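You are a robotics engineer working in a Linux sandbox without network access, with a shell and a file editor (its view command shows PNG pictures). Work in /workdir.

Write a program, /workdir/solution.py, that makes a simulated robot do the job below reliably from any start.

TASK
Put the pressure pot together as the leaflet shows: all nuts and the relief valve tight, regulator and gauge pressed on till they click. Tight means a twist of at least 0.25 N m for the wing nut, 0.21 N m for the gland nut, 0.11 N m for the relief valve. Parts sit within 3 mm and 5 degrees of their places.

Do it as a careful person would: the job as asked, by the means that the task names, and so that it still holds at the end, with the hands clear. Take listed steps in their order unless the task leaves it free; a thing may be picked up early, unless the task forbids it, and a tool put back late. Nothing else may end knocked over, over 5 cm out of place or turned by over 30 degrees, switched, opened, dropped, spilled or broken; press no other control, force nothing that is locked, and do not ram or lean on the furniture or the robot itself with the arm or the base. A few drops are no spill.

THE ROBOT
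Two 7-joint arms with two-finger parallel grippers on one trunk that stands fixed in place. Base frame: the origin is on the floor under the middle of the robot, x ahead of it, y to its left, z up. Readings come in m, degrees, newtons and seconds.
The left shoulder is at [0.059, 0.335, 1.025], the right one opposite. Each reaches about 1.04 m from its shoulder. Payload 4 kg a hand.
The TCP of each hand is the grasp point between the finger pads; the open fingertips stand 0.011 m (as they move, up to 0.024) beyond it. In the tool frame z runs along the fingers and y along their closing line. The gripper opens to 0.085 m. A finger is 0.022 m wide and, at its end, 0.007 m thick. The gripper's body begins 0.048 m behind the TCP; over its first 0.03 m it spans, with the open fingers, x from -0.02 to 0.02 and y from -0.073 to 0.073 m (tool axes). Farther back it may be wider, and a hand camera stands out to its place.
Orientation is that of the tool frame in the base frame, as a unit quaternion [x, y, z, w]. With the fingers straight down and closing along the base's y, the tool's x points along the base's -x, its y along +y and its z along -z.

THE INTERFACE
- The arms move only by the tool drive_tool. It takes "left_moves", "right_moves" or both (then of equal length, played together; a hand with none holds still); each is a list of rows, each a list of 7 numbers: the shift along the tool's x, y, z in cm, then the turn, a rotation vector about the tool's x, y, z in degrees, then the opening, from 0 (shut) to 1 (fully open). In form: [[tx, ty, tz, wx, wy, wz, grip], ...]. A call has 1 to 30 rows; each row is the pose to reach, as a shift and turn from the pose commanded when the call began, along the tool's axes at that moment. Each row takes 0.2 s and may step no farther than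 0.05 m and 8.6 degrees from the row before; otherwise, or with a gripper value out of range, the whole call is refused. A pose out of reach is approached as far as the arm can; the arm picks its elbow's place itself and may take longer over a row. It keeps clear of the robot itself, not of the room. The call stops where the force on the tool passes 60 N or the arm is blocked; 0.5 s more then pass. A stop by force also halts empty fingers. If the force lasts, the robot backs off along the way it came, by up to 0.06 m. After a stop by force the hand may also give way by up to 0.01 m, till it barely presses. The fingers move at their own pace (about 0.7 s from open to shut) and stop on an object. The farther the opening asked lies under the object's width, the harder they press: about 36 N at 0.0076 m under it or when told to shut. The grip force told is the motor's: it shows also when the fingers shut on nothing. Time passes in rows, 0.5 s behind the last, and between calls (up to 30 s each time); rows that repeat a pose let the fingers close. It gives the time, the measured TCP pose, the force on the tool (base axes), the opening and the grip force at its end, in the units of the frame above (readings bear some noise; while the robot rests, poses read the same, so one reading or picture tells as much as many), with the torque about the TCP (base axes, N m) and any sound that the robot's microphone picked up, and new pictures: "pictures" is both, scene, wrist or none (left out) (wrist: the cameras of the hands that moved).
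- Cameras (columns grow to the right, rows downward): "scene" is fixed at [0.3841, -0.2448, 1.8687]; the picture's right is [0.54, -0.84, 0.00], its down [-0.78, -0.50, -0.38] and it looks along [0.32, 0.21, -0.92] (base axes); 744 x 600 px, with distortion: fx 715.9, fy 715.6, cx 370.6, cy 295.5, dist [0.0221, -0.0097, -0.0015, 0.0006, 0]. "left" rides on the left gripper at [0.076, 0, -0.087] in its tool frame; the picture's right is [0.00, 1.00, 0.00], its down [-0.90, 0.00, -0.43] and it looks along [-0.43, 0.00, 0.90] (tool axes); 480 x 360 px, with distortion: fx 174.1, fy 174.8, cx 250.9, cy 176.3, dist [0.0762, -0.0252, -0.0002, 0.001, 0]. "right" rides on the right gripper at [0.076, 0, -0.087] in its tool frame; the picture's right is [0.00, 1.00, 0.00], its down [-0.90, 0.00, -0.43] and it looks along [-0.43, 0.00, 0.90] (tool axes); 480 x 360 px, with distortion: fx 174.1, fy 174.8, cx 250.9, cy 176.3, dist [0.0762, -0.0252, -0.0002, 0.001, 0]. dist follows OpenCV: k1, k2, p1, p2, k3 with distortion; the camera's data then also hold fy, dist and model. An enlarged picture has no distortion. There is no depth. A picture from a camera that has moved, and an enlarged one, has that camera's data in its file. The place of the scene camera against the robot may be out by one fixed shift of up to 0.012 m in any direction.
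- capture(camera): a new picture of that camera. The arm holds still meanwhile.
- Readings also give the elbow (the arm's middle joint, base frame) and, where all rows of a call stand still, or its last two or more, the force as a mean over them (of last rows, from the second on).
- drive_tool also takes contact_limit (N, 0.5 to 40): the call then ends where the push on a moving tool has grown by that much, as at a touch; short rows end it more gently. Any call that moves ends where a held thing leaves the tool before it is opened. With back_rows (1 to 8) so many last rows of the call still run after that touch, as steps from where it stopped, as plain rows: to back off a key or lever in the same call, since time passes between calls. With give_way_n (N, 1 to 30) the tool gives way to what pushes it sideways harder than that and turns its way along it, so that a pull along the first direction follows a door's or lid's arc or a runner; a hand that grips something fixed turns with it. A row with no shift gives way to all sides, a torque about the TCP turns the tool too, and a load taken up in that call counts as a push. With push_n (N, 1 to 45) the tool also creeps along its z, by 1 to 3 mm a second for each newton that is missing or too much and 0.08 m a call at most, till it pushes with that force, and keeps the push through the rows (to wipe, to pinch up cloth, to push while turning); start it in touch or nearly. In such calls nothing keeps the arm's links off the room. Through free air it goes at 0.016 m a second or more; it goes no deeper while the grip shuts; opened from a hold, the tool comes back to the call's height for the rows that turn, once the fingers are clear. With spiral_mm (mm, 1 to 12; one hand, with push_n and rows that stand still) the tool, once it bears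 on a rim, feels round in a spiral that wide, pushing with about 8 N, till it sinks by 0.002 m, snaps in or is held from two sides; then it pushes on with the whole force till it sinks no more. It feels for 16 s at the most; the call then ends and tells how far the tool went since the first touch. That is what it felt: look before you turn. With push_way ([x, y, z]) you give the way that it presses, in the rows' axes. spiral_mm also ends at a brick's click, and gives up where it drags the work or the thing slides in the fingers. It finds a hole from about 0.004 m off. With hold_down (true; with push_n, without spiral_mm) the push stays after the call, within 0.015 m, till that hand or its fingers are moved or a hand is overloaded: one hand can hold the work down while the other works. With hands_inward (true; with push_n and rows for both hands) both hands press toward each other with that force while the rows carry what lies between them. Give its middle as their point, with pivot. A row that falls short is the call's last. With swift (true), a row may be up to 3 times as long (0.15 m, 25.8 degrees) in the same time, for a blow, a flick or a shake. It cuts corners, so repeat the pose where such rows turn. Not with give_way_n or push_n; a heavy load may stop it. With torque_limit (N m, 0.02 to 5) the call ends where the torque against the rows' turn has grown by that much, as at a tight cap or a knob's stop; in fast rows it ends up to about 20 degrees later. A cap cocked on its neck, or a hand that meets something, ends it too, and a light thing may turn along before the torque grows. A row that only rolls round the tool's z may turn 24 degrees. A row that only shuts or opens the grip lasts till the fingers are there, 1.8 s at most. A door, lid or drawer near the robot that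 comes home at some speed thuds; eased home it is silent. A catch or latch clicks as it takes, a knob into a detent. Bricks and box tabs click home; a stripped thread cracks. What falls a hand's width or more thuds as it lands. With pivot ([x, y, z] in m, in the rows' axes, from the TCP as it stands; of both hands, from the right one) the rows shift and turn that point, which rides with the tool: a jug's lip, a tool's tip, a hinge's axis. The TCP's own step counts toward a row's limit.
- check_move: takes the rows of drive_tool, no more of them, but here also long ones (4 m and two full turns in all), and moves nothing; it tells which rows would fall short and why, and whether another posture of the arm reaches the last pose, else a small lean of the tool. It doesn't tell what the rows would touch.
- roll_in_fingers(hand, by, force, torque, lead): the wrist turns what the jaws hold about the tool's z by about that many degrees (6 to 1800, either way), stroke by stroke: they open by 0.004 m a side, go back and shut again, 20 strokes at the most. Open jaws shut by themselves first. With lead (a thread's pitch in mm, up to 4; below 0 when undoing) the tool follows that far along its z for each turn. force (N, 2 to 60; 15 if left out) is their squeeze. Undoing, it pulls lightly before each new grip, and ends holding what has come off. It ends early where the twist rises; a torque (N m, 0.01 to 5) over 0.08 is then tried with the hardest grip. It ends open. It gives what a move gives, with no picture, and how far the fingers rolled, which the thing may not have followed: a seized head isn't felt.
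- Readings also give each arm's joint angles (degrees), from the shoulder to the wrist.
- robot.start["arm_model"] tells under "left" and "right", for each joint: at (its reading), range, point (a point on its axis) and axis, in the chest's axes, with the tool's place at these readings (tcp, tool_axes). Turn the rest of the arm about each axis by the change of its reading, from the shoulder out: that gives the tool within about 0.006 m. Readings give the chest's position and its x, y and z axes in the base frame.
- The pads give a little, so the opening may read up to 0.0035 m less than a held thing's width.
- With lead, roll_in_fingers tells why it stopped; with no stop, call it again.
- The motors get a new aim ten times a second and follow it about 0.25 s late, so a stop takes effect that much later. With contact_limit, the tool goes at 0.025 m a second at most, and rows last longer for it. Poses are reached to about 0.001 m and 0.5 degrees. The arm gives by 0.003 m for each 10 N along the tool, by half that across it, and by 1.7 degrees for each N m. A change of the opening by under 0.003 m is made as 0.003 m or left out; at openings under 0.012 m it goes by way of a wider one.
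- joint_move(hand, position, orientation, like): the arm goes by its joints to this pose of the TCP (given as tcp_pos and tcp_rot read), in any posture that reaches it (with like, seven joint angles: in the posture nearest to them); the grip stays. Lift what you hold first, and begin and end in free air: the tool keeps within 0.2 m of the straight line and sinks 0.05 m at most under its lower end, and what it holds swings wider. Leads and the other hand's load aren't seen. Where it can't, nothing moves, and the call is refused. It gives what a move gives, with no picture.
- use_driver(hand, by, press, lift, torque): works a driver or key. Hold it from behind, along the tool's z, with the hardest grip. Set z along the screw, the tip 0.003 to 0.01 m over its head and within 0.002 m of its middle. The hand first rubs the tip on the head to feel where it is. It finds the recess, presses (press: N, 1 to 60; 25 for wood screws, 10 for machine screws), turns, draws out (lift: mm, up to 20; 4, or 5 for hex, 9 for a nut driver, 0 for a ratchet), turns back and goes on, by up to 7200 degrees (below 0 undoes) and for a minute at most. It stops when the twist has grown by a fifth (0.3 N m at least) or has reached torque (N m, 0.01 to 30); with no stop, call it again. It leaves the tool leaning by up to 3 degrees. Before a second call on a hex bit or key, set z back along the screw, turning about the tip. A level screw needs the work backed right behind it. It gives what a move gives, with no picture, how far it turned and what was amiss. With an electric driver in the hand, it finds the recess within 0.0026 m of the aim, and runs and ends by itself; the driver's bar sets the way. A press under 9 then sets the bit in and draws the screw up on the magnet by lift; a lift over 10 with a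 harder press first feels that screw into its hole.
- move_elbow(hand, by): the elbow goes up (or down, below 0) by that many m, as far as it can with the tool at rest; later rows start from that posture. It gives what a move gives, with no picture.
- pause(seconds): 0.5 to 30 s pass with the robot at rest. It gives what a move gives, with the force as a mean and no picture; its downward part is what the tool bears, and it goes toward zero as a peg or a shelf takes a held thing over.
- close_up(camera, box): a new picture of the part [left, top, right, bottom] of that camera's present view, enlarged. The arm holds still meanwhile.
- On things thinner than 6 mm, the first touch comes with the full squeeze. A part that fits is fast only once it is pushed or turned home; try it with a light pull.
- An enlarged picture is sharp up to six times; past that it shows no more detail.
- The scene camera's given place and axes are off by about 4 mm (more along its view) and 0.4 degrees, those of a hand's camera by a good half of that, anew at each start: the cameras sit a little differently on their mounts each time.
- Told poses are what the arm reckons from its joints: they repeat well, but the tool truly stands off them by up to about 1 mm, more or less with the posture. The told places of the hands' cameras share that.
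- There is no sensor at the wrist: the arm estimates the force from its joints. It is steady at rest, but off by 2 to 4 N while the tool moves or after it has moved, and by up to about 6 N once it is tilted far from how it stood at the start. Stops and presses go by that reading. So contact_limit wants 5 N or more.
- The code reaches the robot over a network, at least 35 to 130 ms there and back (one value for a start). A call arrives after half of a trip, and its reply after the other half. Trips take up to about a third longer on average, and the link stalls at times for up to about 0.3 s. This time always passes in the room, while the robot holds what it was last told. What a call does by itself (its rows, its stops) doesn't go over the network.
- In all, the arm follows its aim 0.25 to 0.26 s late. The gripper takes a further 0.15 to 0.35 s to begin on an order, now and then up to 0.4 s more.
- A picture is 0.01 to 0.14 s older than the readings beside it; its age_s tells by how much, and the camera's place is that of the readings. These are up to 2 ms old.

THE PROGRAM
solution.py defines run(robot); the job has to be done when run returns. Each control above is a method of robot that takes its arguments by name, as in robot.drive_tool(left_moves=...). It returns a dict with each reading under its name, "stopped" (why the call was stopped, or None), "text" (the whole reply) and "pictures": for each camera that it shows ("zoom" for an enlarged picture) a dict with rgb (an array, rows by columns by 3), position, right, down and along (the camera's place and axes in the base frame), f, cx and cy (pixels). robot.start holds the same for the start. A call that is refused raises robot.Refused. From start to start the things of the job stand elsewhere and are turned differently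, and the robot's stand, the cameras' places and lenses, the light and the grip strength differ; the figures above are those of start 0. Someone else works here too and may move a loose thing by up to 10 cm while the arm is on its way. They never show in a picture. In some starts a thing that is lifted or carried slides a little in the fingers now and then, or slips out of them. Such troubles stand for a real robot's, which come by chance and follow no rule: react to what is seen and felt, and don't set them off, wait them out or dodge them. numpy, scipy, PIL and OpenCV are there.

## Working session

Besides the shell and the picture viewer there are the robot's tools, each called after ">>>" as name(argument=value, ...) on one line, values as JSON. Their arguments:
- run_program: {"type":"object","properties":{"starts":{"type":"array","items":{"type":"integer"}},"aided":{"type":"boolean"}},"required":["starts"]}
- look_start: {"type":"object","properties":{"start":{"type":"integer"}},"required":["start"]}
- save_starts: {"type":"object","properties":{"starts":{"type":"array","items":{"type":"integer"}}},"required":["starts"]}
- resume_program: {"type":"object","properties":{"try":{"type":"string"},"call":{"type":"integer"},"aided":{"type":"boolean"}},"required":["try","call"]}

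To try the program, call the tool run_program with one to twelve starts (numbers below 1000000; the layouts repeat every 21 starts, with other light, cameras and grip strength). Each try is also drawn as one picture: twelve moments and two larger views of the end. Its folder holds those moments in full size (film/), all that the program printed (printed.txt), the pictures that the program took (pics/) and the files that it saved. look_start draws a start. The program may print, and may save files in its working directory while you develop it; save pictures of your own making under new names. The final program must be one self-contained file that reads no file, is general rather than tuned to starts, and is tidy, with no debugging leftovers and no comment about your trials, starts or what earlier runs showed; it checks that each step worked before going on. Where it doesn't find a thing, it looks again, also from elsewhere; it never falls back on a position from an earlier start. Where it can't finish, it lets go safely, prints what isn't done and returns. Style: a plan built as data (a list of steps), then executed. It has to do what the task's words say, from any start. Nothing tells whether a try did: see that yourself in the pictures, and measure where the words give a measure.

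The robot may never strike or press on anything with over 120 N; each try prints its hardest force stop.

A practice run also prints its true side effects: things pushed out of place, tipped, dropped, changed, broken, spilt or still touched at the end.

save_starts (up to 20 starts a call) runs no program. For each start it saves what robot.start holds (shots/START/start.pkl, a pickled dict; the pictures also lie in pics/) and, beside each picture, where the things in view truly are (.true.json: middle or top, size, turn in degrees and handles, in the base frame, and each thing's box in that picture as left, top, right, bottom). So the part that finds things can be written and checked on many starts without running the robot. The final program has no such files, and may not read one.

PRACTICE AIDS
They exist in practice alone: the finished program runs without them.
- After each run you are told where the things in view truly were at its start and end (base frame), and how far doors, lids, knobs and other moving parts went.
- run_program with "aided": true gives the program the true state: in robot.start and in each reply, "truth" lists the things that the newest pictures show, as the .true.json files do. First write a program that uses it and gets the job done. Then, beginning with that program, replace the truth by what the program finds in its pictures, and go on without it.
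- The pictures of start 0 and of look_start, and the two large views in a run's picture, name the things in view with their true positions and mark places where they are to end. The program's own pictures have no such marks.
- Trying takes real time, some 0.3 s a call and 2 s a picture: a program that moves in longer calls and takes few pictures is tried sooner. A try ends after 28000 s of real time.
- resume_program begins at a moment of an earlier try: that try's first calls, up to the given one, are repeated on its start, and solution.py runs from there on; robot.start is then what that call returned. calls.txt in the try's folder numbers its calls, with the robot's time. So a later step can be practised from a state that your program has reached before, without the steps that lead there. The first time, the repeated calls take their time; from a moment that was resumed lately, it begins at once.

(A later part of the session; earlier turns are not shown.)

```bash
cd /workdir; cat src/70_crew* 
```

```text
# ---------------------------------------------------------------- moving about and looking

CLEAR = 0.42             # the quality from which a sighting is believed


class Lost(Trouble):
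    """A thing isn't where it was."""

    def __init__(self, part):
        super().__init__(f"the {part.kind} isn't where it was")
        part.missing = True


class Crew:
    """The two hands over the bench."""

    def __init__(self, robot):
        self.hands = {side: Hand(robot, side) for side in SHOULDERS}
        self.bench = Bench()
        self.pot = self.bench.pot
        self.doubts = []                             # (kind, position) of what a closer look didn't bear out

    def travel(self, hand, goal, pace=0.04, z=None):
        """Up (to the height `z`, or well over all things), across and down to `goal`."""
        z = z or self.bench.safe_height(hand.aim, goal, hand.load)
        for station in [end.at_height(z) for end in (hand.aim, goal) if end.p[2] < z - 3 * MM] + [goal]:
            hand.go(station, pace)

    def carry(self, hand, goal):
        """Takes a load low over the bench, and lifts it to `goal` only beside the pot."""
        via = self.bench.way_in(hand, goal)
        if via:
            self.travel(hand, via, pace=0.03, z=via.p[2])
        self.travel(hand, goal, pace=0.03)

    def park(self, hand):
        rest = Pose((0.36, np.copysign(0.43, SHOULDERS[hand.side][1]), 1.03), tool_axes(180))
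        if flat(hand.aim.p - rest.p) > 0.02:
            self.travel(hand, rest.at_height(max(rest.p[2], self.bench.safe_height(hand.aim, rest, hand.load))))

    def take_turn(self, hand):
        """Brings the other hand out of the way."""
        for other in self.hands.values():
            if other is not hand:
                self.park(other)

    def free_hand(self, point):
        return min(self.hands.values(), key=lambda hand: (hand.load is not None, flat(point - SHOULDERS[hand.side])))

    def look(self, hand, points, *subjects):
        """An enlarged picture of these things."""
        return hand.look(points, self.bench.cover(*subjects))

    @staticmethod
    def locate(view, part, radius, swing):
        """A standing part within `radius` and `swing` degrees of how it stood."""
        score, position = scan(view, part.shape, part.pose.p, radius)[0]
        guess = find_yaw(view, part.shape, Pose(position, part.pose.R), swing)
        seen = fit([view], part.shape, guess, (0.02, 0.02, 0.004, 0, 0, 0.1), reach=(6 if part.big else 3) * MM)
        return seen if score > 0.3 else Sighting(seen.pose, 0.0)

    def sight(self, hand, part, radius, swing=180):
        """Measures anew where a part stands. Gives the picture."""
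        view = self.look(hand, outline(part.shape, part.pose, radius), part)
        seen = self.locate(view, part, radius, swing)
        if seen.quality < CLEAR:
            raise Lost(part)
        if part is self.pot:
            seen = fit([view], part.shape, seen.pose.at_height(BENCH), (0.02, 0.02, 0, 0, 0, 0.1))
        part.pose = seen.pose
        return view

    def hover(self, hand, point, height, lean=0.0):
        """Puts the hand over a point, its camera on the far side."""
        R = tool_axes(bearing(hand.side, point) + 180, -lean)
        self.travel(hand, Pose(point + UP * height - R[:, 0] * 0.02, R))

    # ------------------------------------------------------------ searching

    def candidates(self, hand, parts, middle, radius):
        """Where parts like these may stand within a square: (score, kind, pose, the camera's place)."""
        kinds = {part.kind: part for part in parts}.values()
        corners = np.array([(x, y, 0) for x in (1, -1) for y in (1, -1)])
        reach = radius + max(part.shape.radius for part in kinds)
        view = self.look(hand, np.vstack([middle + corners * reach + UP * z for z in (0, 0.06)]), *parts)
        found = []
        for part in kinds:
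            level = middle + UP * (max(part.levels[0], BENCH + 0.008 * (not part.big)) - BENCH)
            spots = [spot for corner in corners
                     for spot in scan(view, part.shape, level + corner * radius / 2, radius / 2 + 2 * MM, count=3)]
            for score, position in sorted(spots, key=lambda spot: -spot[0])[:8]:
                if score > 0.35:
                    shape = part.shape if part.big or part.shape.period < 360 else part.shape.plain
                    seen = fit([view], shape, find_yaw(view, shape, Pose(position)), (0.005, 0.005, 0.004, 0, 0, 0.1))
                    found.append((score * seen.quality, part.kind, seen.pose, view.eye))
        return found

    def assign(self, found):
        """Gives the missing parts the best places that no other thing explains."""
        def trust(candidate):
            score, kind, pose, _ = candidate
            return score * 0.55 ** sum(kind == k and flat(pose.p - p) < 0.01 for k, p in self.doubts)
        for _, kind, pose, eye in sorted((c for c in found if trust(c) > 0.3), key=trust, reverse=True):
            part = next((part for part in self.missing if part.kind == kind), None)
            if part:
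                top = pose.p + UP * part.shape.height
                beyond = eye + (top - eye) * (eye[2] - BENCH) / (eye[2] - top[2])
                if not behind(self.bench.solids(sure=True), beyond[None], eye, 3 * MM)[0]:
                    level = part.levels[np.argmin(np.abs(part.levels - pose.p[2]))]
                    along = (level - pose.p[2]) / (top[2] - eye[2]) * (top - eye)
                    part.pose, part.missing = pose.shifted(along), False

    def raise_camera(self, hand, eye):
        """Puts a hand's camera there, looking straight down."""
        R = tool_axes(180, -25.5)
        hand.opening = FULL
        self.travel(hand, Pose(eye - R @ CAMERA.p, R), pace=0.045)

    def survey(self, parts, ahead, aside):
        """Looks over the whole bench from one pair of places."""
        found = []
        big, small = [part for part in parts if part.big], [part for part in parts if not part.big]
        for hand in self.hands.values():
            if hand.load is None:
                way = np.sign(SHOULDERS[hand.side][1])
                self.raise_camera(hand, np.array([ahead, way * aside, BENCH + 0.43]))
                if big:
                    found += self.candidates(hand, big, np.array([0.75, way * 0.24, BENCH]), 0.29)
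                for x, y in product((0.615, 0.865), (0.14, 0.42)) if small else ():
                    found += self.candidates(hand, small, np.array([x, way * y, BENCH]), 0.14)
        return found

    @property
    def missing(self):
        return [part for part in [self.pot] + self.bench.parts if part.missing]

    def search(self):
        """Finds the missing parts: first near their last place, then all over the bench from several sides."""
        for part in self.missing:
            if part.pose:
                last = part.pose.at_height(BENCH).p
                hand = self.free_hand(last)
                self.take_turn(hand)
                self.raise_camera(hand, np.array([np.clip(last[0] - 0.1, 0.5, 0.7), last[1], BENCH + 0.38]))
                self.assign(self.candidates(hand, [part], last, 0.125))
                if not part.missing and flat(part.pose.p - last) < 0.004:
                    self.doubts.append((part.kind, last))
        for ahead, aside in ((0.55, 0.24), (0.66, 0.36), (0.5, 0.16)):
            if self.missing:
                for hand in self.hands.values():
                    if hand.load or abs(hand.aim.p[1]) < 0.15 or hand.aim.p[1] * SHOULDERS[hand.side][1] < 0:
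                        self.park(hand)
                self.assign(self.survey(self.missing, ahead, aside))
        if self.missing:
            raise Trouble("can't find the " + ", ".join(part.kind for part in self.missing))

    def measure_pot(self, hand):
        self.take_turn(hand)
        hand.opening = FULL
        self.hover(hand, self.pot.pose.p, 0.24, lean=10 + 120 * max(flat(self.pot.pose.p - SHOULDERS[hand.side]) - 0.62, 0))
        self.sight(hand, self.pot, 0.025)

    def check_pot(self, hand, swing=0):
        """Measures the pot anew: it may have been nudged, and turned by up to `swing` degrees."""
        shape, play = self.pot.shape, (0.003, 0.003, 0.0002, 0, 0)
        view = self.look(hand, outline(shape, self.pot.pose, 0.005), self.pot)
        rim = fit([view], shape.plain, self.pot.pose, (*play, 0), reach=5 * MM)
        seen = fit([view], shape, find_yaw(view, shape, rim.pose, swing), (*play, 0.02), reach=2.5 * MM)
        if seen.quality < CLEAR:
            raise Lost(self.pot)
        self.pot.pose = seen.pose

    def calibrate(self, hand):
        """Finds how the hand's camera really sits, from views of the pot all round."""
        self.take_turn(hand)
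        shape, views = self.pot.shape, []
        hand.opening = FULL
        for roll, height in ((180, 0.08), (275, 0.032), (180, 0.032), (85, 0.032)):
            tool = Pose(self.pot.pose.p + UP * (shape.height + height), tool_axes(bearing(hand.side, self.pot.pose.p) + roll))
            if views:
                hand.move(tool)
            else:
                self.travel(hand, tool)
            views.append(self.look(hand, outline(shape, self.pot.pose, 0.01), self.pot))
        guess = self.locate(views[0], self.pot, 0.015, 20).pose.at_height(BENCH)
        seen = fit(views, shape, guess, (0.02, 0.02, 0, 0, 0, 0.1), reach=8 * MM, mount_play=(0.003,) * 3 + (0.005,) * 3)
        if seen.quality < 0.55:
            raise Lost(self.pot)
        hand.mount, self.pot.pose = views[0].mount, seen.pose

    def check_load(self, hand):
        """Measures how the part lies in the fingers."""
        load, part, shape = hand.load, hand.load.part, hand.load.part.shape
        around = outline(shape, hand.pose @ load.pose, 0.012)
        view = hand.look(np.vstack([around, around - UP * 0.012]), self.bench.cover(), past_load=False)
        hand.check_hold()
        tool = hand.pose
        was = tool @ load.pose
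        spun = find_yaw(view, shape, was, 20 if load.quality else 0)
        axes = np.column_stack([np.cross(tool.R[:, 1], was.R[:, 2]), tool.R[:, 1], was.R[:, 2]])

        def change(seen):
            return np.linalg.norm(seen.pose.p - was.p), degrees_between(seen.pose.R[:, 2], was.R[:, 2])

        def best(guesses, play, **options):
            return max((fit([view], shape, guess, play, axes, **options) for guess in guesses),
                       key=lambda seen: seen.quality - np.dot((3, 0.003), change(seen)))

        asides = (0,) if load.quality else (0, 1.2, -1.2)
        seen = best([spun.shifted(tool.R[:, 1] * y * MM) for y in asides], (0.001, 0.002, 0.0001, 0.003, 0.003, 0.02))
        steady = seen.quality > max(0.7 * load.quality, CLEAR)
        if steady and not load.quality:
            load.pose, load.quality = tool.inverse() @ seen.pose, seen.quality
        elif steady and change(seen)[0] < 0.6 * MM:
            twisted = wrap((was.inverse() @ seen.pose).yaw)
            load.pose = load.pose.spun(twisted if abs(twisted) > 1.2 else 0)
        else:
            sags = (0, 5, -5, 10, -10) if GRIPS[part.kind].wall else (0,)
            swung = [spun.swung(turn(axes[:, 1], swing) @ turn(axes[:, 0], sag), tool.p)
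                     for swing in (0, 5, -5, 12, -12) for sag in sags]
            sunk = [likeliest(view, shape, [pose.shifted(-UP * slide * MM) for slide in range(3, 27, 2)], 3) for pose in swung]
            seen = best([seen.pose] + swung + sunk, (0.003, 0.002, 0.004, 0.1 if len(sags) > 1 else 0.02, 0.1, 0.05), reach=4 * MM)
            if seen.quality < CLEAR:
                raise Trouble(f"the {part.kind} can't be made out in the fingers")
            load.pose, load.quality = tool.inverse() @ seen.pose, seen.quality
            if np.any(np.greater(change(seen), (1.2 * MM, 3))) and shape.height < 0.1 and not part.big:
                raise Trouble(f"the {part.kind} slid in the fingers")
```

```bash
cd /workdir; cat src/75_job* src/80_run*
```

```text
# ---------------------------------------------------------------- doing it

@dataclass
class Work:
    """How far a step has come."""
    step: Step
    part: Part
    failed: list = field(default_factory=list)       # the tool's axes in the grasps tried
    hand: Hand = None                                # that put the part on
    grasp: Pose = None                               # where its tool last held it, in the pot's frame
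    stroke: float = 0                                # degrees that the wrist may still turn it on
    fast: bool = False                               # felt to be tight, or heard to click


class Job(Crew):
    def prepare(self):
        """Finds everything, brings the pot into reach and calibrates the cameras on it."""
        self.search()
        self.bench.note_homes()
        self.persist(self.draw_pot)
        self.calibrate_all()

    def calibrate_all(self):
        for hand in sorted(self.hands.values(), key=lambda hand: flat(hand.aim.p - self.pot.pose.p)):
            self.persist(lambda: self.calibrate(hand))

    def persist(self, action, attempts=7):
        """Does an action, putting things right and trying again if it goes wrong."""
        trouble = None
        for _ in range(attempts):
            try:
                if trouble:
                    self.recover()
                return action()
            except Trouble as new:
                print(f"trouble: {new}")
                trouble = new
        raise trouble

    def recover(self):
        """Frees the hands and finds what is missing."""
        for hand in self.hands.values():
            if hand.lost_load:
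                part = hand.load.part
                part.pose, part.missing = Pose.upright((hand.pose @ hand.load.pose).at_height(BENCH).p), True
                hand.load = None
            elif hand.load and not self.pot.missing:
                self.put_back(hand)
                self.measure_pot(hand)
        pot_moved = self.pot.missing
        self.search()
        if pot_moved:
            self.draw_pot()

    def put_back(self, hand):
        """Sets the load down where it can be taken anew."""
        load, part = hand.load, hand.load.part
        goal = Pose(self.bench.free_spot(hand.side), part.home.R) if GRIPS[part.kind].pegged else part.home
        goal = max((goal.spun(yaw) for yaw in range(0, 360, 15)), key=lambda goal: self.bench.ease(hand.side, load, goal))
        rise = 0.045 if part.kind == "tube" else 0.025
        self.travel(hand, goal.shifted(UP * (rise + 0.02)) @ load.pose.inverse())
        part.pose = self.lower(hand, goal, rise, 0, 4 * MM, slack=0.028)
        hand.load = None
        hand.set_fingers(load.gap + 0.012)

    def clear_hands(self):
        """Sets down what the hands still hold, and takes them away from the work."""
        for hand in sorted(self.hands.values(), key=lambda hand: hand.aim.p[2]):
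            with suppress(Trouble):
                if hand.load and not hand.lost_load:
                    self.put_back(hand)
            with suppress(Trouble):
                if hand.load and not hand.lost_load:
                    hand.touch(hand.aim.at_height(BENCH + 0.025))
                    hand.set_fingers(hand.gap + 0.012)
                hand.load = None
                self.park(hand)

    def draw_pot(self, wanted=None):
        """Slides the pot to where the hands can work on it."""
        hand = self.free_hand(self.pot.pose.p + (0, -0.03, 0))
        self.measure_pot(hand)
        spot = self.bench.best_spot(wanted)
        for _ in range(3):
            if self.bench.spot_margin(self.pot.pose.p, wanted) > min(self.bench.spot_margin(spot, wanted) - 2.5 * MM, 0.012):
                return
            (self.slide_open_pot if self.pot.kind == "pot" else self.slide_closed_pot)(hand, spot - self.pot.pose.p)
            self.pot.pose = self.pot.pose.shifted(spot - self.pot.pose.p)
            self.measure_pot(hand)

    def slide_open_pot(self, hand, by):
        """Tows it with two fingers behind its near wall."""
        way, tools = unit(by), []
        for lean, turned in product((0, 10, 20, 30), (0, 180)):
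            R = turn(np.cross(unit((self.pot.pose.p - SHOULDERS[hand.side]) * [1, 1, 0]), UP), lean) @ tool_axes(heading(by) + turned)
            tools.append(Pose(self.pot.pose.p + UP * 0.086 + way * 0.028 - R[:, 2] * 0.02, R))
        tool = max(tools, key=lambda tool: min(reach_left(hand.side, tool.shifted(UP * 0.07)), 0.004, spin_left(hand.side, tool) * MM))
        hand.opening = 0.05
        self.travel(hand, tool.shifted(UP * 0.05))
        self.sight_again(hand)
        if not hand.move(tool, contact_limit=10):
            raise Lost(self.pot)
        hand.shift(by + way * 0.018, pace=0.008)
        hand.shift(way * -0.015)

    def sight_again(self, hand):
        """Makes sure that the pot hasn't been moved."""
        before = self.pot.pose
        self.sight(hand, self.pot, 0.012, 20)
        if flat(self.pot.pose.p - before.p) > 0.008:
            raise Lost(self.pot)

    def slide_closed_pot(self, hand, by):
        """Takes it by the boss of its lid."""
        pot, grip = self.pot.pose, GRIPS["lid"]
        tools = [pot.shifted(UP * LID_SEAT * MM) @ grasp_on(grip, yaw, 0) for yaw in range(0, 360, 10)]
        tool = max(tools, key=lambda tool: min(self.bench.room_for(tool, 0.038, None), spin_left(hand.side, tool) * MM))
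        hand.opening = 0.038
        self.travel(hand, tool.shifted(UP * 0.06))
        self.sight_again(hand)
        if not hand.move(tool, contact_limit=10):
            raise Lost(self.pot)
        hand.set_fingers(0)
        hand.shift(by, pace=0.005)
        hand.set_fingers(0.038)

    # ------------------------------------------------------------ taking and bringing

    def approach(self, work):
        """Brings a hand over a part and looks at it. Gives the hand, its grasp on the part and the picture."""
        part, grip = work.part, GRIPS[work.part.kind]
        for _ in range(4):
            room, side, grasp = self.bench.best_grasp(work.step, part, work.failed)
            if room < -1.5 * MM or room < 1.5 * MM and flat(part.pose.p - self.pot.pose.p) < 0.125:
                self.draw_pot(part)
                room, side, grasp = self.bench.best_grasp(work.step, part, work.failed)
            if room < -1.5 * MM:
                break
            hand, before = self.hands[side], part.pose
            self.take_turn(hand)
            hand.opening = (grip.width + 2 * grip.room) * MM
            tool = part.pose @ grasp
            high = tool.at_height(self.bench.safe_height(tool, tool))
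            vantage = self.bench.vantages(side, part, high, overhead=work.step.way == "press_on")[0]
            self.travel(hand, vantage)
            view = self.sight(hand, part, 0.015)
            if flat(part.pose.p - before.p) < 0.008 and abs(wrap(part.pose.yaw - before.yaw, part.shape.period)) < 10:
                part.pose = Pose(part.pose.p, before.R).spun(wrap(part.pose.yaw - before.yaw, part.shape.period))
                if vantage is not high:
                    self.travel(hand, high)
                return hand, grasp, view
        raise Lost(part)

    def pick(self, work):
        hand, grasp, view = self.approach(work)
        part, grip, views = work.part, GRIPS[work.part.kind], [view]
        shows = self.bench.viewer(part)
        work.failed.append(hand.aim.R)
        hand.move((part.pose @ grasp).shifted(UP * max(0.02, part.shape.height - grip.tips * MM + 0.008)))
        if shows(hand.pose) > 0.7:
            views.append(self.sight(hand, part, 0.005, 0))
        self.settle(part, views)
        tool = part.pose @ grasp
        hand.touch(tool)
        if hand.pose.p[2] > tool.p[2] + 2.7 * MM:
            raise Trouble(f"the fingers met something beside the {part.kind}")
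        hand.set_fingers(max(grip.width - grip.squeeze, 0) * MM)
        if not max(grip.width - 3, 1) * MM < hand.gap < (grip.width + 3) * MM:
            hand.set_fingers((grip.width + 2 * grip.room) * MM)
            raise Trouble(f"the fingers didn't close on the {part.kind}")
        inside = hand.pose.inverse() @ part.pose
        inside.p[1] = grasp.inverse().p[1]
        hand.load, part.pose = Load(part, inside, hand.gap), None
        if shows(hand.pose) > 0.7:
            self.check_load(hand)
        hand.go(hand.aim.shifted(UP * 0.015), pace=0.01)
        return hand

    @staticmethod
    def settle(part, views):
        """Fixes a standing part's height from all pictures, and its place from the nearest one."""
        pose = fit(views, part.shape, part.pose, (0.02, 0.02, 0.004, 0, 0, 0.1)).pose
        level = part.levels[np.argmin(np.abs(part.levels - pose.p[2]))]
        if abs(level - pose.p[2]) < 3 * MM:
            pose = pose.at_height(level)
        part.pose = fit(views[-1:], part.shape, pose, (0.02, 0.02, 0.0002, 0, 0, 0.1)).pose

    def line_up(self, hand, step):
        """Carries the load to just over its place. Gives its seat in the base frame."""
        load = hand.load
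        self.take_turn(hand)
        seat = self.bench.best_seat(step, hand.side, load)[1]
        over = (self.pot.pose @ seat).shifted(UP * ((step.mouth - step.at[2]) * MM + 0.025))
        tool = over @ load.pose.inverse()
        aside = unit(tool.R[:, 0] * [1, 1, 0]) * -(0.06 if step.kind == "lid" else 0.025)
        high = tool.shifted(aside).at_height(max(tool.p[2], self.bench.safe_height(hand.aim, tool, load)))
        self.carry(hand, high)
        self.check_load(hand)
        if high.p[2] > tool.p[2] + 0.015:
            hand.go(over.shifted(aside) @ load.pose.inverse(), pace=0.03)
            self.check_load(hand)
        self.check_pot(hand)
        if load.part.big:
            return self.pot.pose @ seat
        view = self.look(hand, self.pot.pose(np.array([*step.at[:2], min(step.mouth - 8, 130)]) * MM) + BALL * 0.03, self.pot)
        mouth = self.pot.shape.near(step.at, 14)
        return fit([view], mouth, self.pot.pose, (0.001, 0.001, 0.0002, 0, 0, 0), reach=1.2 * MM).pose @ seat

    def lower(self, hand, goal, rise, short, beyond, slack):
        """Lowers the load from `rise` over its goal to `short` over it, or by `beyond` more if it doesn't
        touch. Where it is held up by over `slack`, it tries a little aside. Gives the goal that worked."""
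        load = hand.load
        along, across = unit(hand.aim.R[:, 0] * [1, 1, 0]), hand.aim.R[:, 1]
        for tries, (a, b) in enumerate([(0, 0), (0, 0), (1, 0), (-1, 0), (0, 1), (0, -1), (2, 0), (-2, 0)]):
            aim = goal.shifted((a * along + b * across) * 0.9 * MM)
            if tries:
                hand.shift(UP * 0.008, pace=0.01)
                self.check_load(hand)
            for height in (0.012, 0.002):
                hand.go(aim.shifted(UP * (rise + height)) @ load.pose.inverse(), pace=0.02)
            hand.touch(aim.shifted(UP * (short - beyond)) @ load.pose.inverse())
            hand.check_hold()
            if (hand.pose @ load.pose).p[2] - goal.p[2] < short + slack:
                return aim
        raise Trouble(f"the {load.part.kind} doesn't go on")

    def put_on(self, work, beyond=3 * MM):
        """Brings the part onto its place, and still holds it there."""
        step = work.step
        hand = next((hand for hand in self.hands.values() if hand.load), None) or self.pick(work)
        rise, short = (step.mouth - step.at[2]) * MM, step.short * MM
        goal = self.lower(hand, self.line_up(hand, step), rise, short, beyond, np.clip((rise - short) / 2, 1.7 * MM, 4 * MM))
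        work.part.seat, work.hand, work.fast, hand.load = self.pot.pose.inverse() @ goal, hand, False, None

    def let_go(self, work):
        step = work.step
        work.grasp = self.pot.pose.inverse() @ work.hand.aim
        work.hand.set_fingers((step.thread.swing if step.thread else GRIPS[step.kind].width + 7) * MM)

    def grip_again(self, work):
        hand, tool = work.hand, self.pot.pose @ work.grasp
        hand.opening = (work.step.thread.swing if work.step.thread else GRIPS[work.step.kind].width + 7) * MM
        self.travel(hand, tool.shifted(UP * 0.03))
        hand.touch(tool)
        hand.set_fingers(0)

    def sight_seated(self, hand, part, swing):
        """The part where it should sit, turned by up to `swing` degrees and perhaps not quite down."""
        shape, goal = part.shape, self.bench.place_of(part)
        view = self.look(hand, outline(shape, goal, 0.015), part)
        goal = find_yaw(view, shape, goal, swing)
        play = 0.001 if part.big else 0.0002
        return max((fit([view], shape, goal.shifted(UP * rise * MM), (play, play, 0.003, 0.02, 0.02, 0.1))
                    for rise in (0, 2.5, 5, 8)), key=lambda seen: seen.quality)

    def inspect(self, work):
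        """Makes sure, from several sides if need be, that a part is on its place. Gives how far it stands above its seat."""
        hand, step, part = work.hand, work.step, work.part
        tool, loose = self.pot.pose @ work.grasp, step.way == "press_on" and not work.fast
        top = self.bench.place_of(part).p[2] + part.shape.height + (0.09 if part.big else 0.035)
        tool = tool.at_height(max(top, self.bench.safe_height(tool, tool)))
        self.take_turn(hand)
        for vantage in [tool] * (not loose) + self.bench.vantages(hand.side, part, tool, overhead=True)[:3:2]:
            self.travel(hand, vantage)
            if step.kind != "lid":
                self.check_pot(hand, 10)
                part.seat = Pose(np.array(step.at) * MM, part.seat.R)
            goal, seen = self.bench.place_of(part), self.sight_seated(hand, part, 180 if step.thread else 45 * loose)
            if seen.quality > CLEAR and flat(seen.pose.p - goal.p) < 2.2 * MM and seen.pose.tilt < 4:
                part.seat = self.pot.pose.inverse() @ Pose.upright(goal.p, seen.pose.yaw)
                return seen.pose.p[2] - goal.p[2]
        part.pose, part.seat = seen.pose, None
        raise Lost(part)

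    # ------------------------------------------------------------ the ways to fit a part

    def run_round(self, work):
        """Runs the shut fingertips round inside a ring, so that it drops over the lip everywhere."""
        hand, ring = work.hand, self.bench.place_of(work.part)
        middle = Pose(ring.p + UP * (0.0036 + tip_length(0)), tool_axes(swing_and_twist(hand.aim.R)[1]))
        poses = []
        for angle in range(0, 460, 11):
            corner = np.abs(toward(angle) @ middle.R) @ FINGERTIPS
            touching = np.sqrt(0.0664 ** 2 - FINGERTIPS @ FINGERTIPS + corner ** 2) - corner
            poses.append(middle.shifted(toward(angle) * (touching - 0.012 * max(1 - angle / 90, 0) ** 2)))
        hand.go(hand.aim.shifted(UP * 0.03))
        hand.opening = 0
        self.travel(hand, poses[0], z=hand.aim.p[2])
        hand.follow(poses[1:] + [middle.shifted((poses[-1].p - middle.p) * 0.8)], held=True)

    def lay_on(self, work, beyond, finish=None):
        part = work.part
        if not part.seat:
            self.put_on(work, beyond)
            self.let_go(work)
            if finish:
                finish(work)
        height = self.inspect(work)
        if height > 4 * MM:
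            part.pose, part.seat = self.bench.place_of(part).shifted(UP * height), None
            raise Trouble(f"the {part.kind} doesn't lie flat")

    def drop_in(self, work):
        self.lay_on(work, 0)

    def lay_round(self, work):
        self.lay_on(work, 0, self.run_round)

    def set_down(self, work):
        self.lay_on(work, 3 * MM)

    def pot_follows(self, hand, axis, degrees):
        """Whether the pot has followed a part's turn by so many degrees about that axis."""
        before, shape = self.pot.pose, self.pot.shape
        view = self.look(hand, outline(shape, before, 0.03), self.pot)
        give = (hand.pose.p - hand.aim.p) * [1, 1, 0]
        guess = likeliest(view, shape, [before.swung(turn(UP, -angle), axis).shifted(share * give)
                                        for angle in np.arange(0, min(degrees, 40) + 5, 0.7) for share in (0, 1)])
        seen = fit([view], shape, guess, (0.002, 0.002, 0.0002, 0, 0, 0.02), reach=3 * MM)
        unturned = fit([view], shape, before, (0.002, 0.002, 0.0002, 0, 0, 0), reach=3 * MM)
        if seen.quality < max(CLEAR, unturned.quality + 0.04) or wrap(before.yaw - seen.pose.yaw) < 2.5:
            return False
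        self.pot.pose = seen.pose
        return True

    def tighten(self, work, free, most):
        """Turns a part down in strokes, lets go and inspects it. After `free` turns it goes on in short steps till
        the pot turns along or the wings force the fingers apart, or, slipping on a round part, for `most` turns."""
        hand, thread, gap = work.hand, work.step.thread, work.hand.gap
        axis, yaw = self.bench.place_of(work.part).p, self.pot.pose.yaw
        free, most, gone, wary, followed = 360 * free, 360 * most, 0.0, 0.0, False
        try:
            while gone < most and not (work.fast or followed):
                if work.stroke < 3:
                    hand.set_fingers(thread.swing * MM)
                    hand.twist(axis, -thread.stroke)
                    hand.set_fingers(0)
                    work.stroke += thread.stroke
                    if hand.gap < (GRIPS[work.step.kind].width - 3.5) * MM:
                        raise Trouble(f"the fingers didn't close on the {work.step.kind}")
                running, gap = wary <= gone < free - 1, min(gap, hand.gap)
                asked = min(work.stroke, free - gone if running else thread.step)
                angle = hand.twist(axis, asked, thread.pitch * MM, **({"torque_limit": SAFE_TWIST} if running else {}))
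                gone, work.stroke = gone + max(angle, 5), work.stroke - angle
                wary = wary if angle == asked else gone + 60
                if gone < wary or not running:
                    work.fast, followed = thread.winged and hand.gap > gap + 1 * MM, self.pot_follows(hand, axis, angle)
            work.fast = work.fast or not (thread.winged or followed)
        finally:
            self.let_go(work)
        height = self.inspect(work)
        work.fast = work.fast or wrap(yaw - self.pot.pose.yaw) > 2
        return height

    def screw_on(self, work):
        thread = work.step.thread
        if work.part.seat:
            height = self.inspect(work)
        else:
            self.put_on(work)
            work.stroke = thread.stroke
            height = self.tighten(work, thread.free, thread.most)
        for _ in range(2):
            if work.fast and height < SEATED:
                break
            lag = wrap(work.part.seat.yaw + 90 - work.grasp.yaw, 180) * thread.winged
            work.grasp, work.stroke, work.fast = work.grasp.swung(turn(UP, lag), work.part.seat.p), work.stroke + lag, False
            self.grip_again(work)
            height = self.tighten(work, 0, max(height, 0) / MM / thread.pitch + 2)
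        if not (work.fast and height < SEATED):
            raise Trouble(f"the {work.step.kind} doesn't come tight")

    @staticmethod
    def push(hand, give):
        """Pushes straight down, harder and harder, till a click or till the tool has sunk by `give`."""
        start = hand.aim
        for depth in np.arange(0.008, 0.045, 0.006):
            going = hand.drive([start.shifted(-UP * depth)], held=True, contact_limit=40)
            clicked, sunk = hand.heard_click, start.p[2] - hand.pose.p[2]
            if clicked or not going or sunk > give:
                break
        hand.drive([start.shifted(-UP * sunk)], held=True)
        return clicked

    def push_on_top(self, work):
        hand, shape = work.hand, work.part.shape
        hand.opening = 2 * shape.solids[np.argmax(shape.solids[:, 4]), 2] - 0.008
        top = self.bench.place_of(work.part).p + UP * (shape.height + tip_length(hand.opening))
        tool = Pose(top, tool_axes(swing_and_twist(hand.aim.R)[1]))
        self.travel(hand, tool.shifted(UP * 0.015))
        hand.touch(tool.shifted(-UP * 0.002))
        work.fast = self.push(hand, 0.006) or work.fast

    def press_on(self, work):
        """Sets the part on its pin, turns it to face right, since the click locks it, and presses it home."""
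        part = work.part
        if not part.seat:
            self.put_on(work)
            self.let_go(work)
        pushed = False
        for _ in range(6):
            height, askew = self.inspect(work), part.seat.yaw
            if work.fast and height < SEATED:
                return
            if pushed and abs(askew) < 3:
                self.push_on_top(work)
                continue
            self.grip_again(work)
            if abs(askew) > 1.5:
                work.hand.twist(self.bench.place_of(part).p, askew)
                part.seat = part.seat.spun(-askew)
            if abs(askew) < 5:
                work.fast, pushed = self.push(work.hand, 0.006), True
            self.let_go(work)
        raise Trouble(f"the {work.step.kind} doesn't click")

    def do(self, step):
        loose = [part for part in self.bench.parts if part.kind == step.kind and not part.seat]
        work = Work(step, min(loose, key=lambda part: flat(part.pose.p - self.pot.pose.p)))
        self.persist(lambda: getattr(self, step.way)(work))
        if step.kind == "lid":
            self.pot.kind = "closed pot"
            self.calibrate_all()


def run(robot):
    job, undone = Job(robot), list(PLAN)
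    try:
        job.prepare()
        while undone:
            job.do(undone[0])
            undone.pop(0)
    except Trouble as trouble:
        print(f"giving up: {trouble}")
    job.clear_hands()
    print("not done: " + ", ".join(step.kind for step in undone) if undone else "the pressure pot is put together")
```

```bash
cd /workdir; cat dev/lib.py; cat dev/ed.py; cat dev/b1.py; cat dev/full.py; cat dev/t_a.py; ls dev
```

```text
import glob,json,pickle,sys,time
from scipy.optimize import least_squares
for _f in sorted(glob.glob('/workdir/src/*.py')): exec(compile(open(_f).read(),_f,'exec'))
np.set_printoptions(suppress=True, precision=4, linewidth=200)
def loadpic(path):
    p=json.load(open(path+'.json')); p['rgb']=cv2.imread(path+'.png')[...,::-1].copy(); return p
def overlay(view,shape,pose,text='',k=1,im=None,marks=True):
    if im is None: im=cv2.resize(np.ascontiguousarray(view.rgb[...,::-1]),None,fx=k,fy=k,interpolation=cv2.INTER_CUBIC)
    e=seen_edges(view,shape,pose)
    for u in view.project(pose(e[:,:3])): cv2.circle(im,tuple(int(round(((c+0.5)*k-0.5)*16)) for c in u),12,(255,0,255),-1,cv2.LINE_AA,4)
    cv2.putText(im,text,(4,16),0,0.5,(0,255,255),1)
    return im
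def sheet(ims,cols,W=480,path='/tmp/a.png'):
    ims=[cv2.resize(i,(W,W*3//4),interpolation=cv2.INTER_AREA) for i in ims]
    while len(ims)%cols: ims.append(np.zeros_like(ims[0]))
    cv2.imwrite(path,np.vstack([np.hstack(ims[i:i+cols]) for i in range(0,len(ims),cols)]))
def ps(p): return '(%.1f %.1f %.1f) yaw %.1f tilt %.1f'%(*(p.p*1000),p.yaw,p.tilt)
def ring_stats(view,shape,pose,reach=1.5*MM,marks=False):
    e=seen_edges(view,shape,pose)
    miss,sl,clear,pix=edge_misses(view,e,pose,reach,pose.R)
    P=pose(e[:,:3]); uv=view.project(P); _,n,_,_=steps_across(view,e,pose,2)
    per=np.sum((view.project(pose(e[:,:3]+1e-4*e[:,6:9]))-uv)*n,1)/0.1
    key=np.round(np.column_stack([e[:,2]/MM,np.hypot(e[:,0],e[:,1])/MM,e[:,11]]),1); out=[]
    for k in np.unique(key,axis=0):
        m=np.all(key==k,1)
        if m.sum()>5:
            d=(miss/per)[m]; out.append('z%.1f r%.1f s%d n%d: %+.2f±%.2f c%.2f'%(*k,m.sum(),np.median(d),1.48*np.median(abs(d-np.median(d))),clear[m].mean()))
    return ' | '.join(out)
def unwrap(view,pose,z,r0,r1,k=12,W=900,marks=(),at=(0,0)):
    a=np.linspace(0,2*np.pi,W,endpoint=False); r=np.arange(r1,r0,-1/k)
    P=np.stack([r[:,None]*np.cos(a)+at[0],r[:,None]*np.sin(a)+at[1],np.full((len(r),W),z)],-1)*MM
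    uv=view.project(pose(P)).astype(np.float32); im=cv2.remap(np.ascontiguousarray(view.rgb[...,::-1]),uv[...,0],uv[...,1],cv2.INTER_CUBIC)
    for m in marks: im[int((r1-m)*k),::6]=(255,0,255)
    im[-2:]=0
    return im
def dview(d,mount=np.zeros(6)):
    back=Pose(*d['tool']).inverse(); boxes=hand_boxes(d['gap'])[:10]+np.array([-1,1])[:,None]*1.2*MM
    return View(d['pic'],Pose(*d['tool'])@CAMERA,mount,lambda p,e: behind_boxes(boxes,back(p),back(e)))
def bundle(views,make,x0,sig,solids,iters=(3,2,1,0.6,0.4),verbose=True):
    """make(x)->(mount,pose,edges). numeric bundle"""
    x=np.array(x0,float); sig=np.array(sig,float)
    for reach in iters:
        mount,pose,E=make(x); found=[]
        for v in views:
            v.remount(mount); eye=pose.inverse()(v.eye)
            fac=np.sum(unit(eye-E[:,:3])*E[:,6:9],1); keep=(E[:,11]==ALL)|(E[:,11]*fac>0)
            P=pose(E[:,:3]); keep&=~behind(solids,E[:,:3],eye,-0.7*MM)&v.shows(P)
            if v.hidden: keep&=~v.hidden(P,v.eye)
            if keep.sum()<3: continue
            miss,sl,clear,pix=edge_misses(v,E[keep],pose,reach*MM,np.eye(3)); uv,n,_,_=steps_across(v,E[keep],pose,2)
            found.append((v,keep,uv+n*miss[:,None],n,clear,pix))
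        def res(x):
            mount,pose,E=make(x); out=[]
            for v,keep,uv,n,clear,pix in found:
                v.remount(mount); out.append(np.sum((v.project(pose(E[keep,:3]))-uv)*n,1)*pix/MM*np.sqrt(clear))
            return out
        r=least_squares(lambda y:np.r_[np.concatenate(res(y))/max(0.15,0.2*reach)*0.4,(y-x0)/sig],x,x_scale=sig,loss='soft_l1',f_scale=0.5,max_nfev=8); x=r.x
    if verbose: print('per view rms',np.round([1.48*np.median(abs(o)) for o in res(x)],2))
    return x
TN={'pot':'pressure pot','liner':'pot liner','gasket':'lid gasket','lid':'pot lid','tube':'pick-up tube','washer':'clamp washer','wing nut':'wing nut','gland nut':'gland nut','valve':'relief valve','regulator':'air regulator','gauge':'air gauge','board':'nut board','block':'fittings block'}
def layout(n):
    out={}
    for m in (n%21,n%21+21):
        for f in glob.glob('/workdir/shots/%d/pics/*.true.json'%m):
            d=json.load(open(f)); d=d if isinstance(d,list) else d['things']
            for t in d:
                k=[a for a,b in TN.items() if b==t['name']]
                if not k: continue
                p=np.array(t['centre']); p[2]=t['foot_top_z'][0]; yaw=t['yaw']+90
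                if k[0]=='regulator': p-=toward(yaw+90)*0.0065
                L=out.setdefault(k[0],[])
                if all(flat(q.p-p)>0.01 for q in L): L.append(Pose.upright(p,yaw))
    return out
M5=dict(right=np.array([-1.6549,0.6687,-3.9106,1.1883,-2.985,-0.9628])*MM,left=np.array([-0.1096,0.9956,1.404,0.6074,-0.6968,-0.3212])*MM)
def refine(V,rings,solids,pose,zsig=0.7,rsig=0.7,show=True):
    """rings: list of (z,r,cue,sign,side[,at]); refine z,r with per-view shifts"""
    nR=len(rings); nV=len(V); x=np.zeros(2*nR+2+2*nV); x0=x.copy(); sig=np.r_[np.tile([zsig,rsig],nR),5,5,np.full(2*nV,0.25)]
    ns=[int(np.clip(6*r[1],36,160)) for r in rings]
    def edges(x): return np.vstack([ring(r[0]+x[2*i],r[1]+x[2*i+1],*r[2:],n=ns[i]) for i,r in enumerate(rings)])
    idx=np.repeat(np.arange(nR),ns)
    def vp(x,j): return pose.shifted(np.r_[x[2*nR:2*nR+2]+x[2*nR+2+2*j:2*nR+4+2*j],0]*MM)
    for reach in (1.0,0.7,0.5,0.3,0.25):
        E=edges(x); found=[]
        for j,v in enumerate(V):
            p=vp(x,j); eye=p.inverse()(v.eye); fac=np.sum(unit(eye-E[:,:3])*E[:,6:9],1); keep=(E[:,11]==ALL)|(E[:,11]*fac>0)
            P=p(E[:,:3]); keep&=~behind(solids,E[:,:3],eye,-1.0*MM)&v.shows(P)
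            if v.hidden: keep&=~v.hidden(P,v.eye)
            if keep.sum()<3: continue
            miss,sl,clear,pix=edge_misses(v,E[keep],p,reach*MM,np.eye(3)); uv,n,_,_=steps_across(v,E[keep],p,2)
            found.append((j,keep,uv+n*miss[:,None],n,clear,pix))
        def res(x):
            E=edges(x); return np.concatenate([np.sum((V[j].project(vp(x,j)(E[keep,:3]))-uv)*n,1)*pix/MM*np.sqrt(clear) for j,keep,uv,n,clear,pix in found])
        x=least_squares(lambda y:np.r_[res(y)/max(0.1,0.3*reach)*0.5,(y-x0)/sig],x,loss='soft_l1',f_scale=0.5,max_nfev=6).x
    r=res(x); ii=np.concatenate([idx[f[1]] for f in found]); cl=np.concatenate([f[4] for f in found])
    for i,g in enumerate(rings):
        m=ii==i
        if m.any(): print('   ',g,'-> z%.2f r%.2f  mad %.2f clear %.2f n%d'%(g[0]+x[2*i],g[1]+x[2*i+1],1.48*np.median(abs(r[m])),cl[m].mean(),m.sum()))
    print('    pos',(pose.p*1000)[:2]+x[2*nR:2*nR+2],'shifts',np.round(x[2*nR+2:],2))
def topview(v,pose,z,half,k=8):
    g=np.arange(-half,half,1/k); X,Y=np.meshgrid(g,-g)
    uv=v.project(pose(np.stack([X,Y,0*X+z],-1)*MM)).astype(np.float32); im=cv2.remap(np.ascontiguousarray(v.rgb[...,::-1]),uv[...,0],uv[...,1],cv2.INTER_CUBIC)
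    for m in np.arange(-(half//5)*5,half,5): im[int((m+half)*k),::5]=(255,0,255) if m else (0,255,255); im[::5,int((m+half)*k)]=(255,0,255) if m else (0,255,255)
    return im
def looks(run):
    for f in sorted(glob.glob('/workdir/runs/%s/looks.pkl'%run)):
        with open(f,'rb') as h:
            while True:
                try: d=pickle.load(h)
                except Exception: break
                d['run']=f.split('/')[-2]; yield d
def lview(d):
    pic=dict(d['pic']); pic['rgb']=cv2.imdecode(np.frombuffer(d['jpg'],np.uint8),1)[...,::-1].copy()
    back=Pose(*d['tool']).inverse(); boxes=hand_boxes(d['gap'])[:10]+np.array([-1,1])[:,None]*1.2*MM
    return View(pic,Pose(*d['told']),d['mount'],lambda p,e: behind_boxes(boxes,back(p),back(e)))
def tpose(name,t):
    p=np.array(t['centre']); p[2]=t['foot_top_z'][0]; yaw=t['yaw']+90
    if name=='regulator': p-=toward(yaw+90)*0.0065
    return Pose.upright(p,yaw)
def tview(d,*but):
    """view with occluders from the truth"""
    v=lview(d); fingers=v.hidden; S=[np.zeros((0,5))]
    for k,n in TN.items():
        if k in SHAPES and k not in but:
            S+=[cylinders(SHAPES[k],tpose(k,t)) for t in d['truth'].get(n,[]) if t['tilt']<10]
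    S=np.vstack(S); v.hidden=lambda p,e: fingers(p,e)|behind(S,p+2.5*MM*unit(e-p),e,0.5*MM)
    return v
def sub(path, old, new, count=1):
    s=open(path).read()
    assert s.count(old)>=1, (path, old[:60])
    open(path,'w').write(s.replace(old,new,count))
def span(path, first, after, new):
    s=open(path).read(); a=s.index(first); b=s.index(after,a) if after else len(s)
    open(path,'w').write(s[:a]+new+s[b:])
S='src/20_shapes.py'; V='src/30_vision.py'; H='src/40_hand.py'; P='src/50_plan.py'; B='src/60_bench.py'; C='src/70_crew.py'; J='src/75_job.py'
"""dev build: src + dbg + x1 + extras; optional state from RUN:KEY"""
import sys,glob,base64,py_compile
parts=[open(f).read() for f in sorted(glob.glob('/workdir/src/*.py'))+['/workdir/dev/dbg.py','/workdir/dev/x1.py']]
for a in sys.argv[1:]:
    if ':' in a:
        run,key=a.split(':'); f=glob.glob('/workdir/runs/%03d_*%s/state_%s.pkl'%(int(run.split('_')[0]),'start'+run.split('_')[1] if '_' in run else '',key))[0]
        parts.append('STATE=%r\n'%open(f,'rb').read())
    else: parts.append(open(a).read())
open('/workdir/solution.py','w').write('\n'.join(parts)); py_compile.compile('/workdir/solution.py',doraise=True)

def run(robot):
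    robot=Spy(robot); job=Job(robot); JOB.append(job); first=0
    try:
        if 'STATE' in globals(): first=load_state(job)['next']
        else: job.prepare(); save_state(job,0,next=0)
        for i,step in list(enumerate(PLAN))[first:globals().get('LAST',99)]:
            if i in globals().get('SKIP',()): continue
            job.do(step); save_state(job,i+1,next=i+1)
        log('ALL DONE')
    except Exception:
        log('FAILED',traceback.format_exc()); builtins.print('FAILED')
    job.clear_hands()

def run(robot):
    robot=Spy(robot); job=Job(robot)
    try:
        first=load_state(job)['next']
        for i,step in list(enumerate(PLAN))[first:]:
            job.do(step); save_state(job,i+1,next=i+1)
        for hand in job.hands.values(): job.park(hand)
        log('ALL DONE')
    except Exception:
        log('FAILED',traceback.format_exc()); builtins.print('FAILED')
b0.sh
b1.py
base.py
base0.py
build.sh
cases.pkl
dbg.py
drop.py
ed.py
fits.py
full.py
lg.sh
lib.py
mk.sh
pinch.py
sheet.py
surv.py
sv.py
t_a.py
t_cal.py
t_load.py
tw.py
v0.py
x1.py
```

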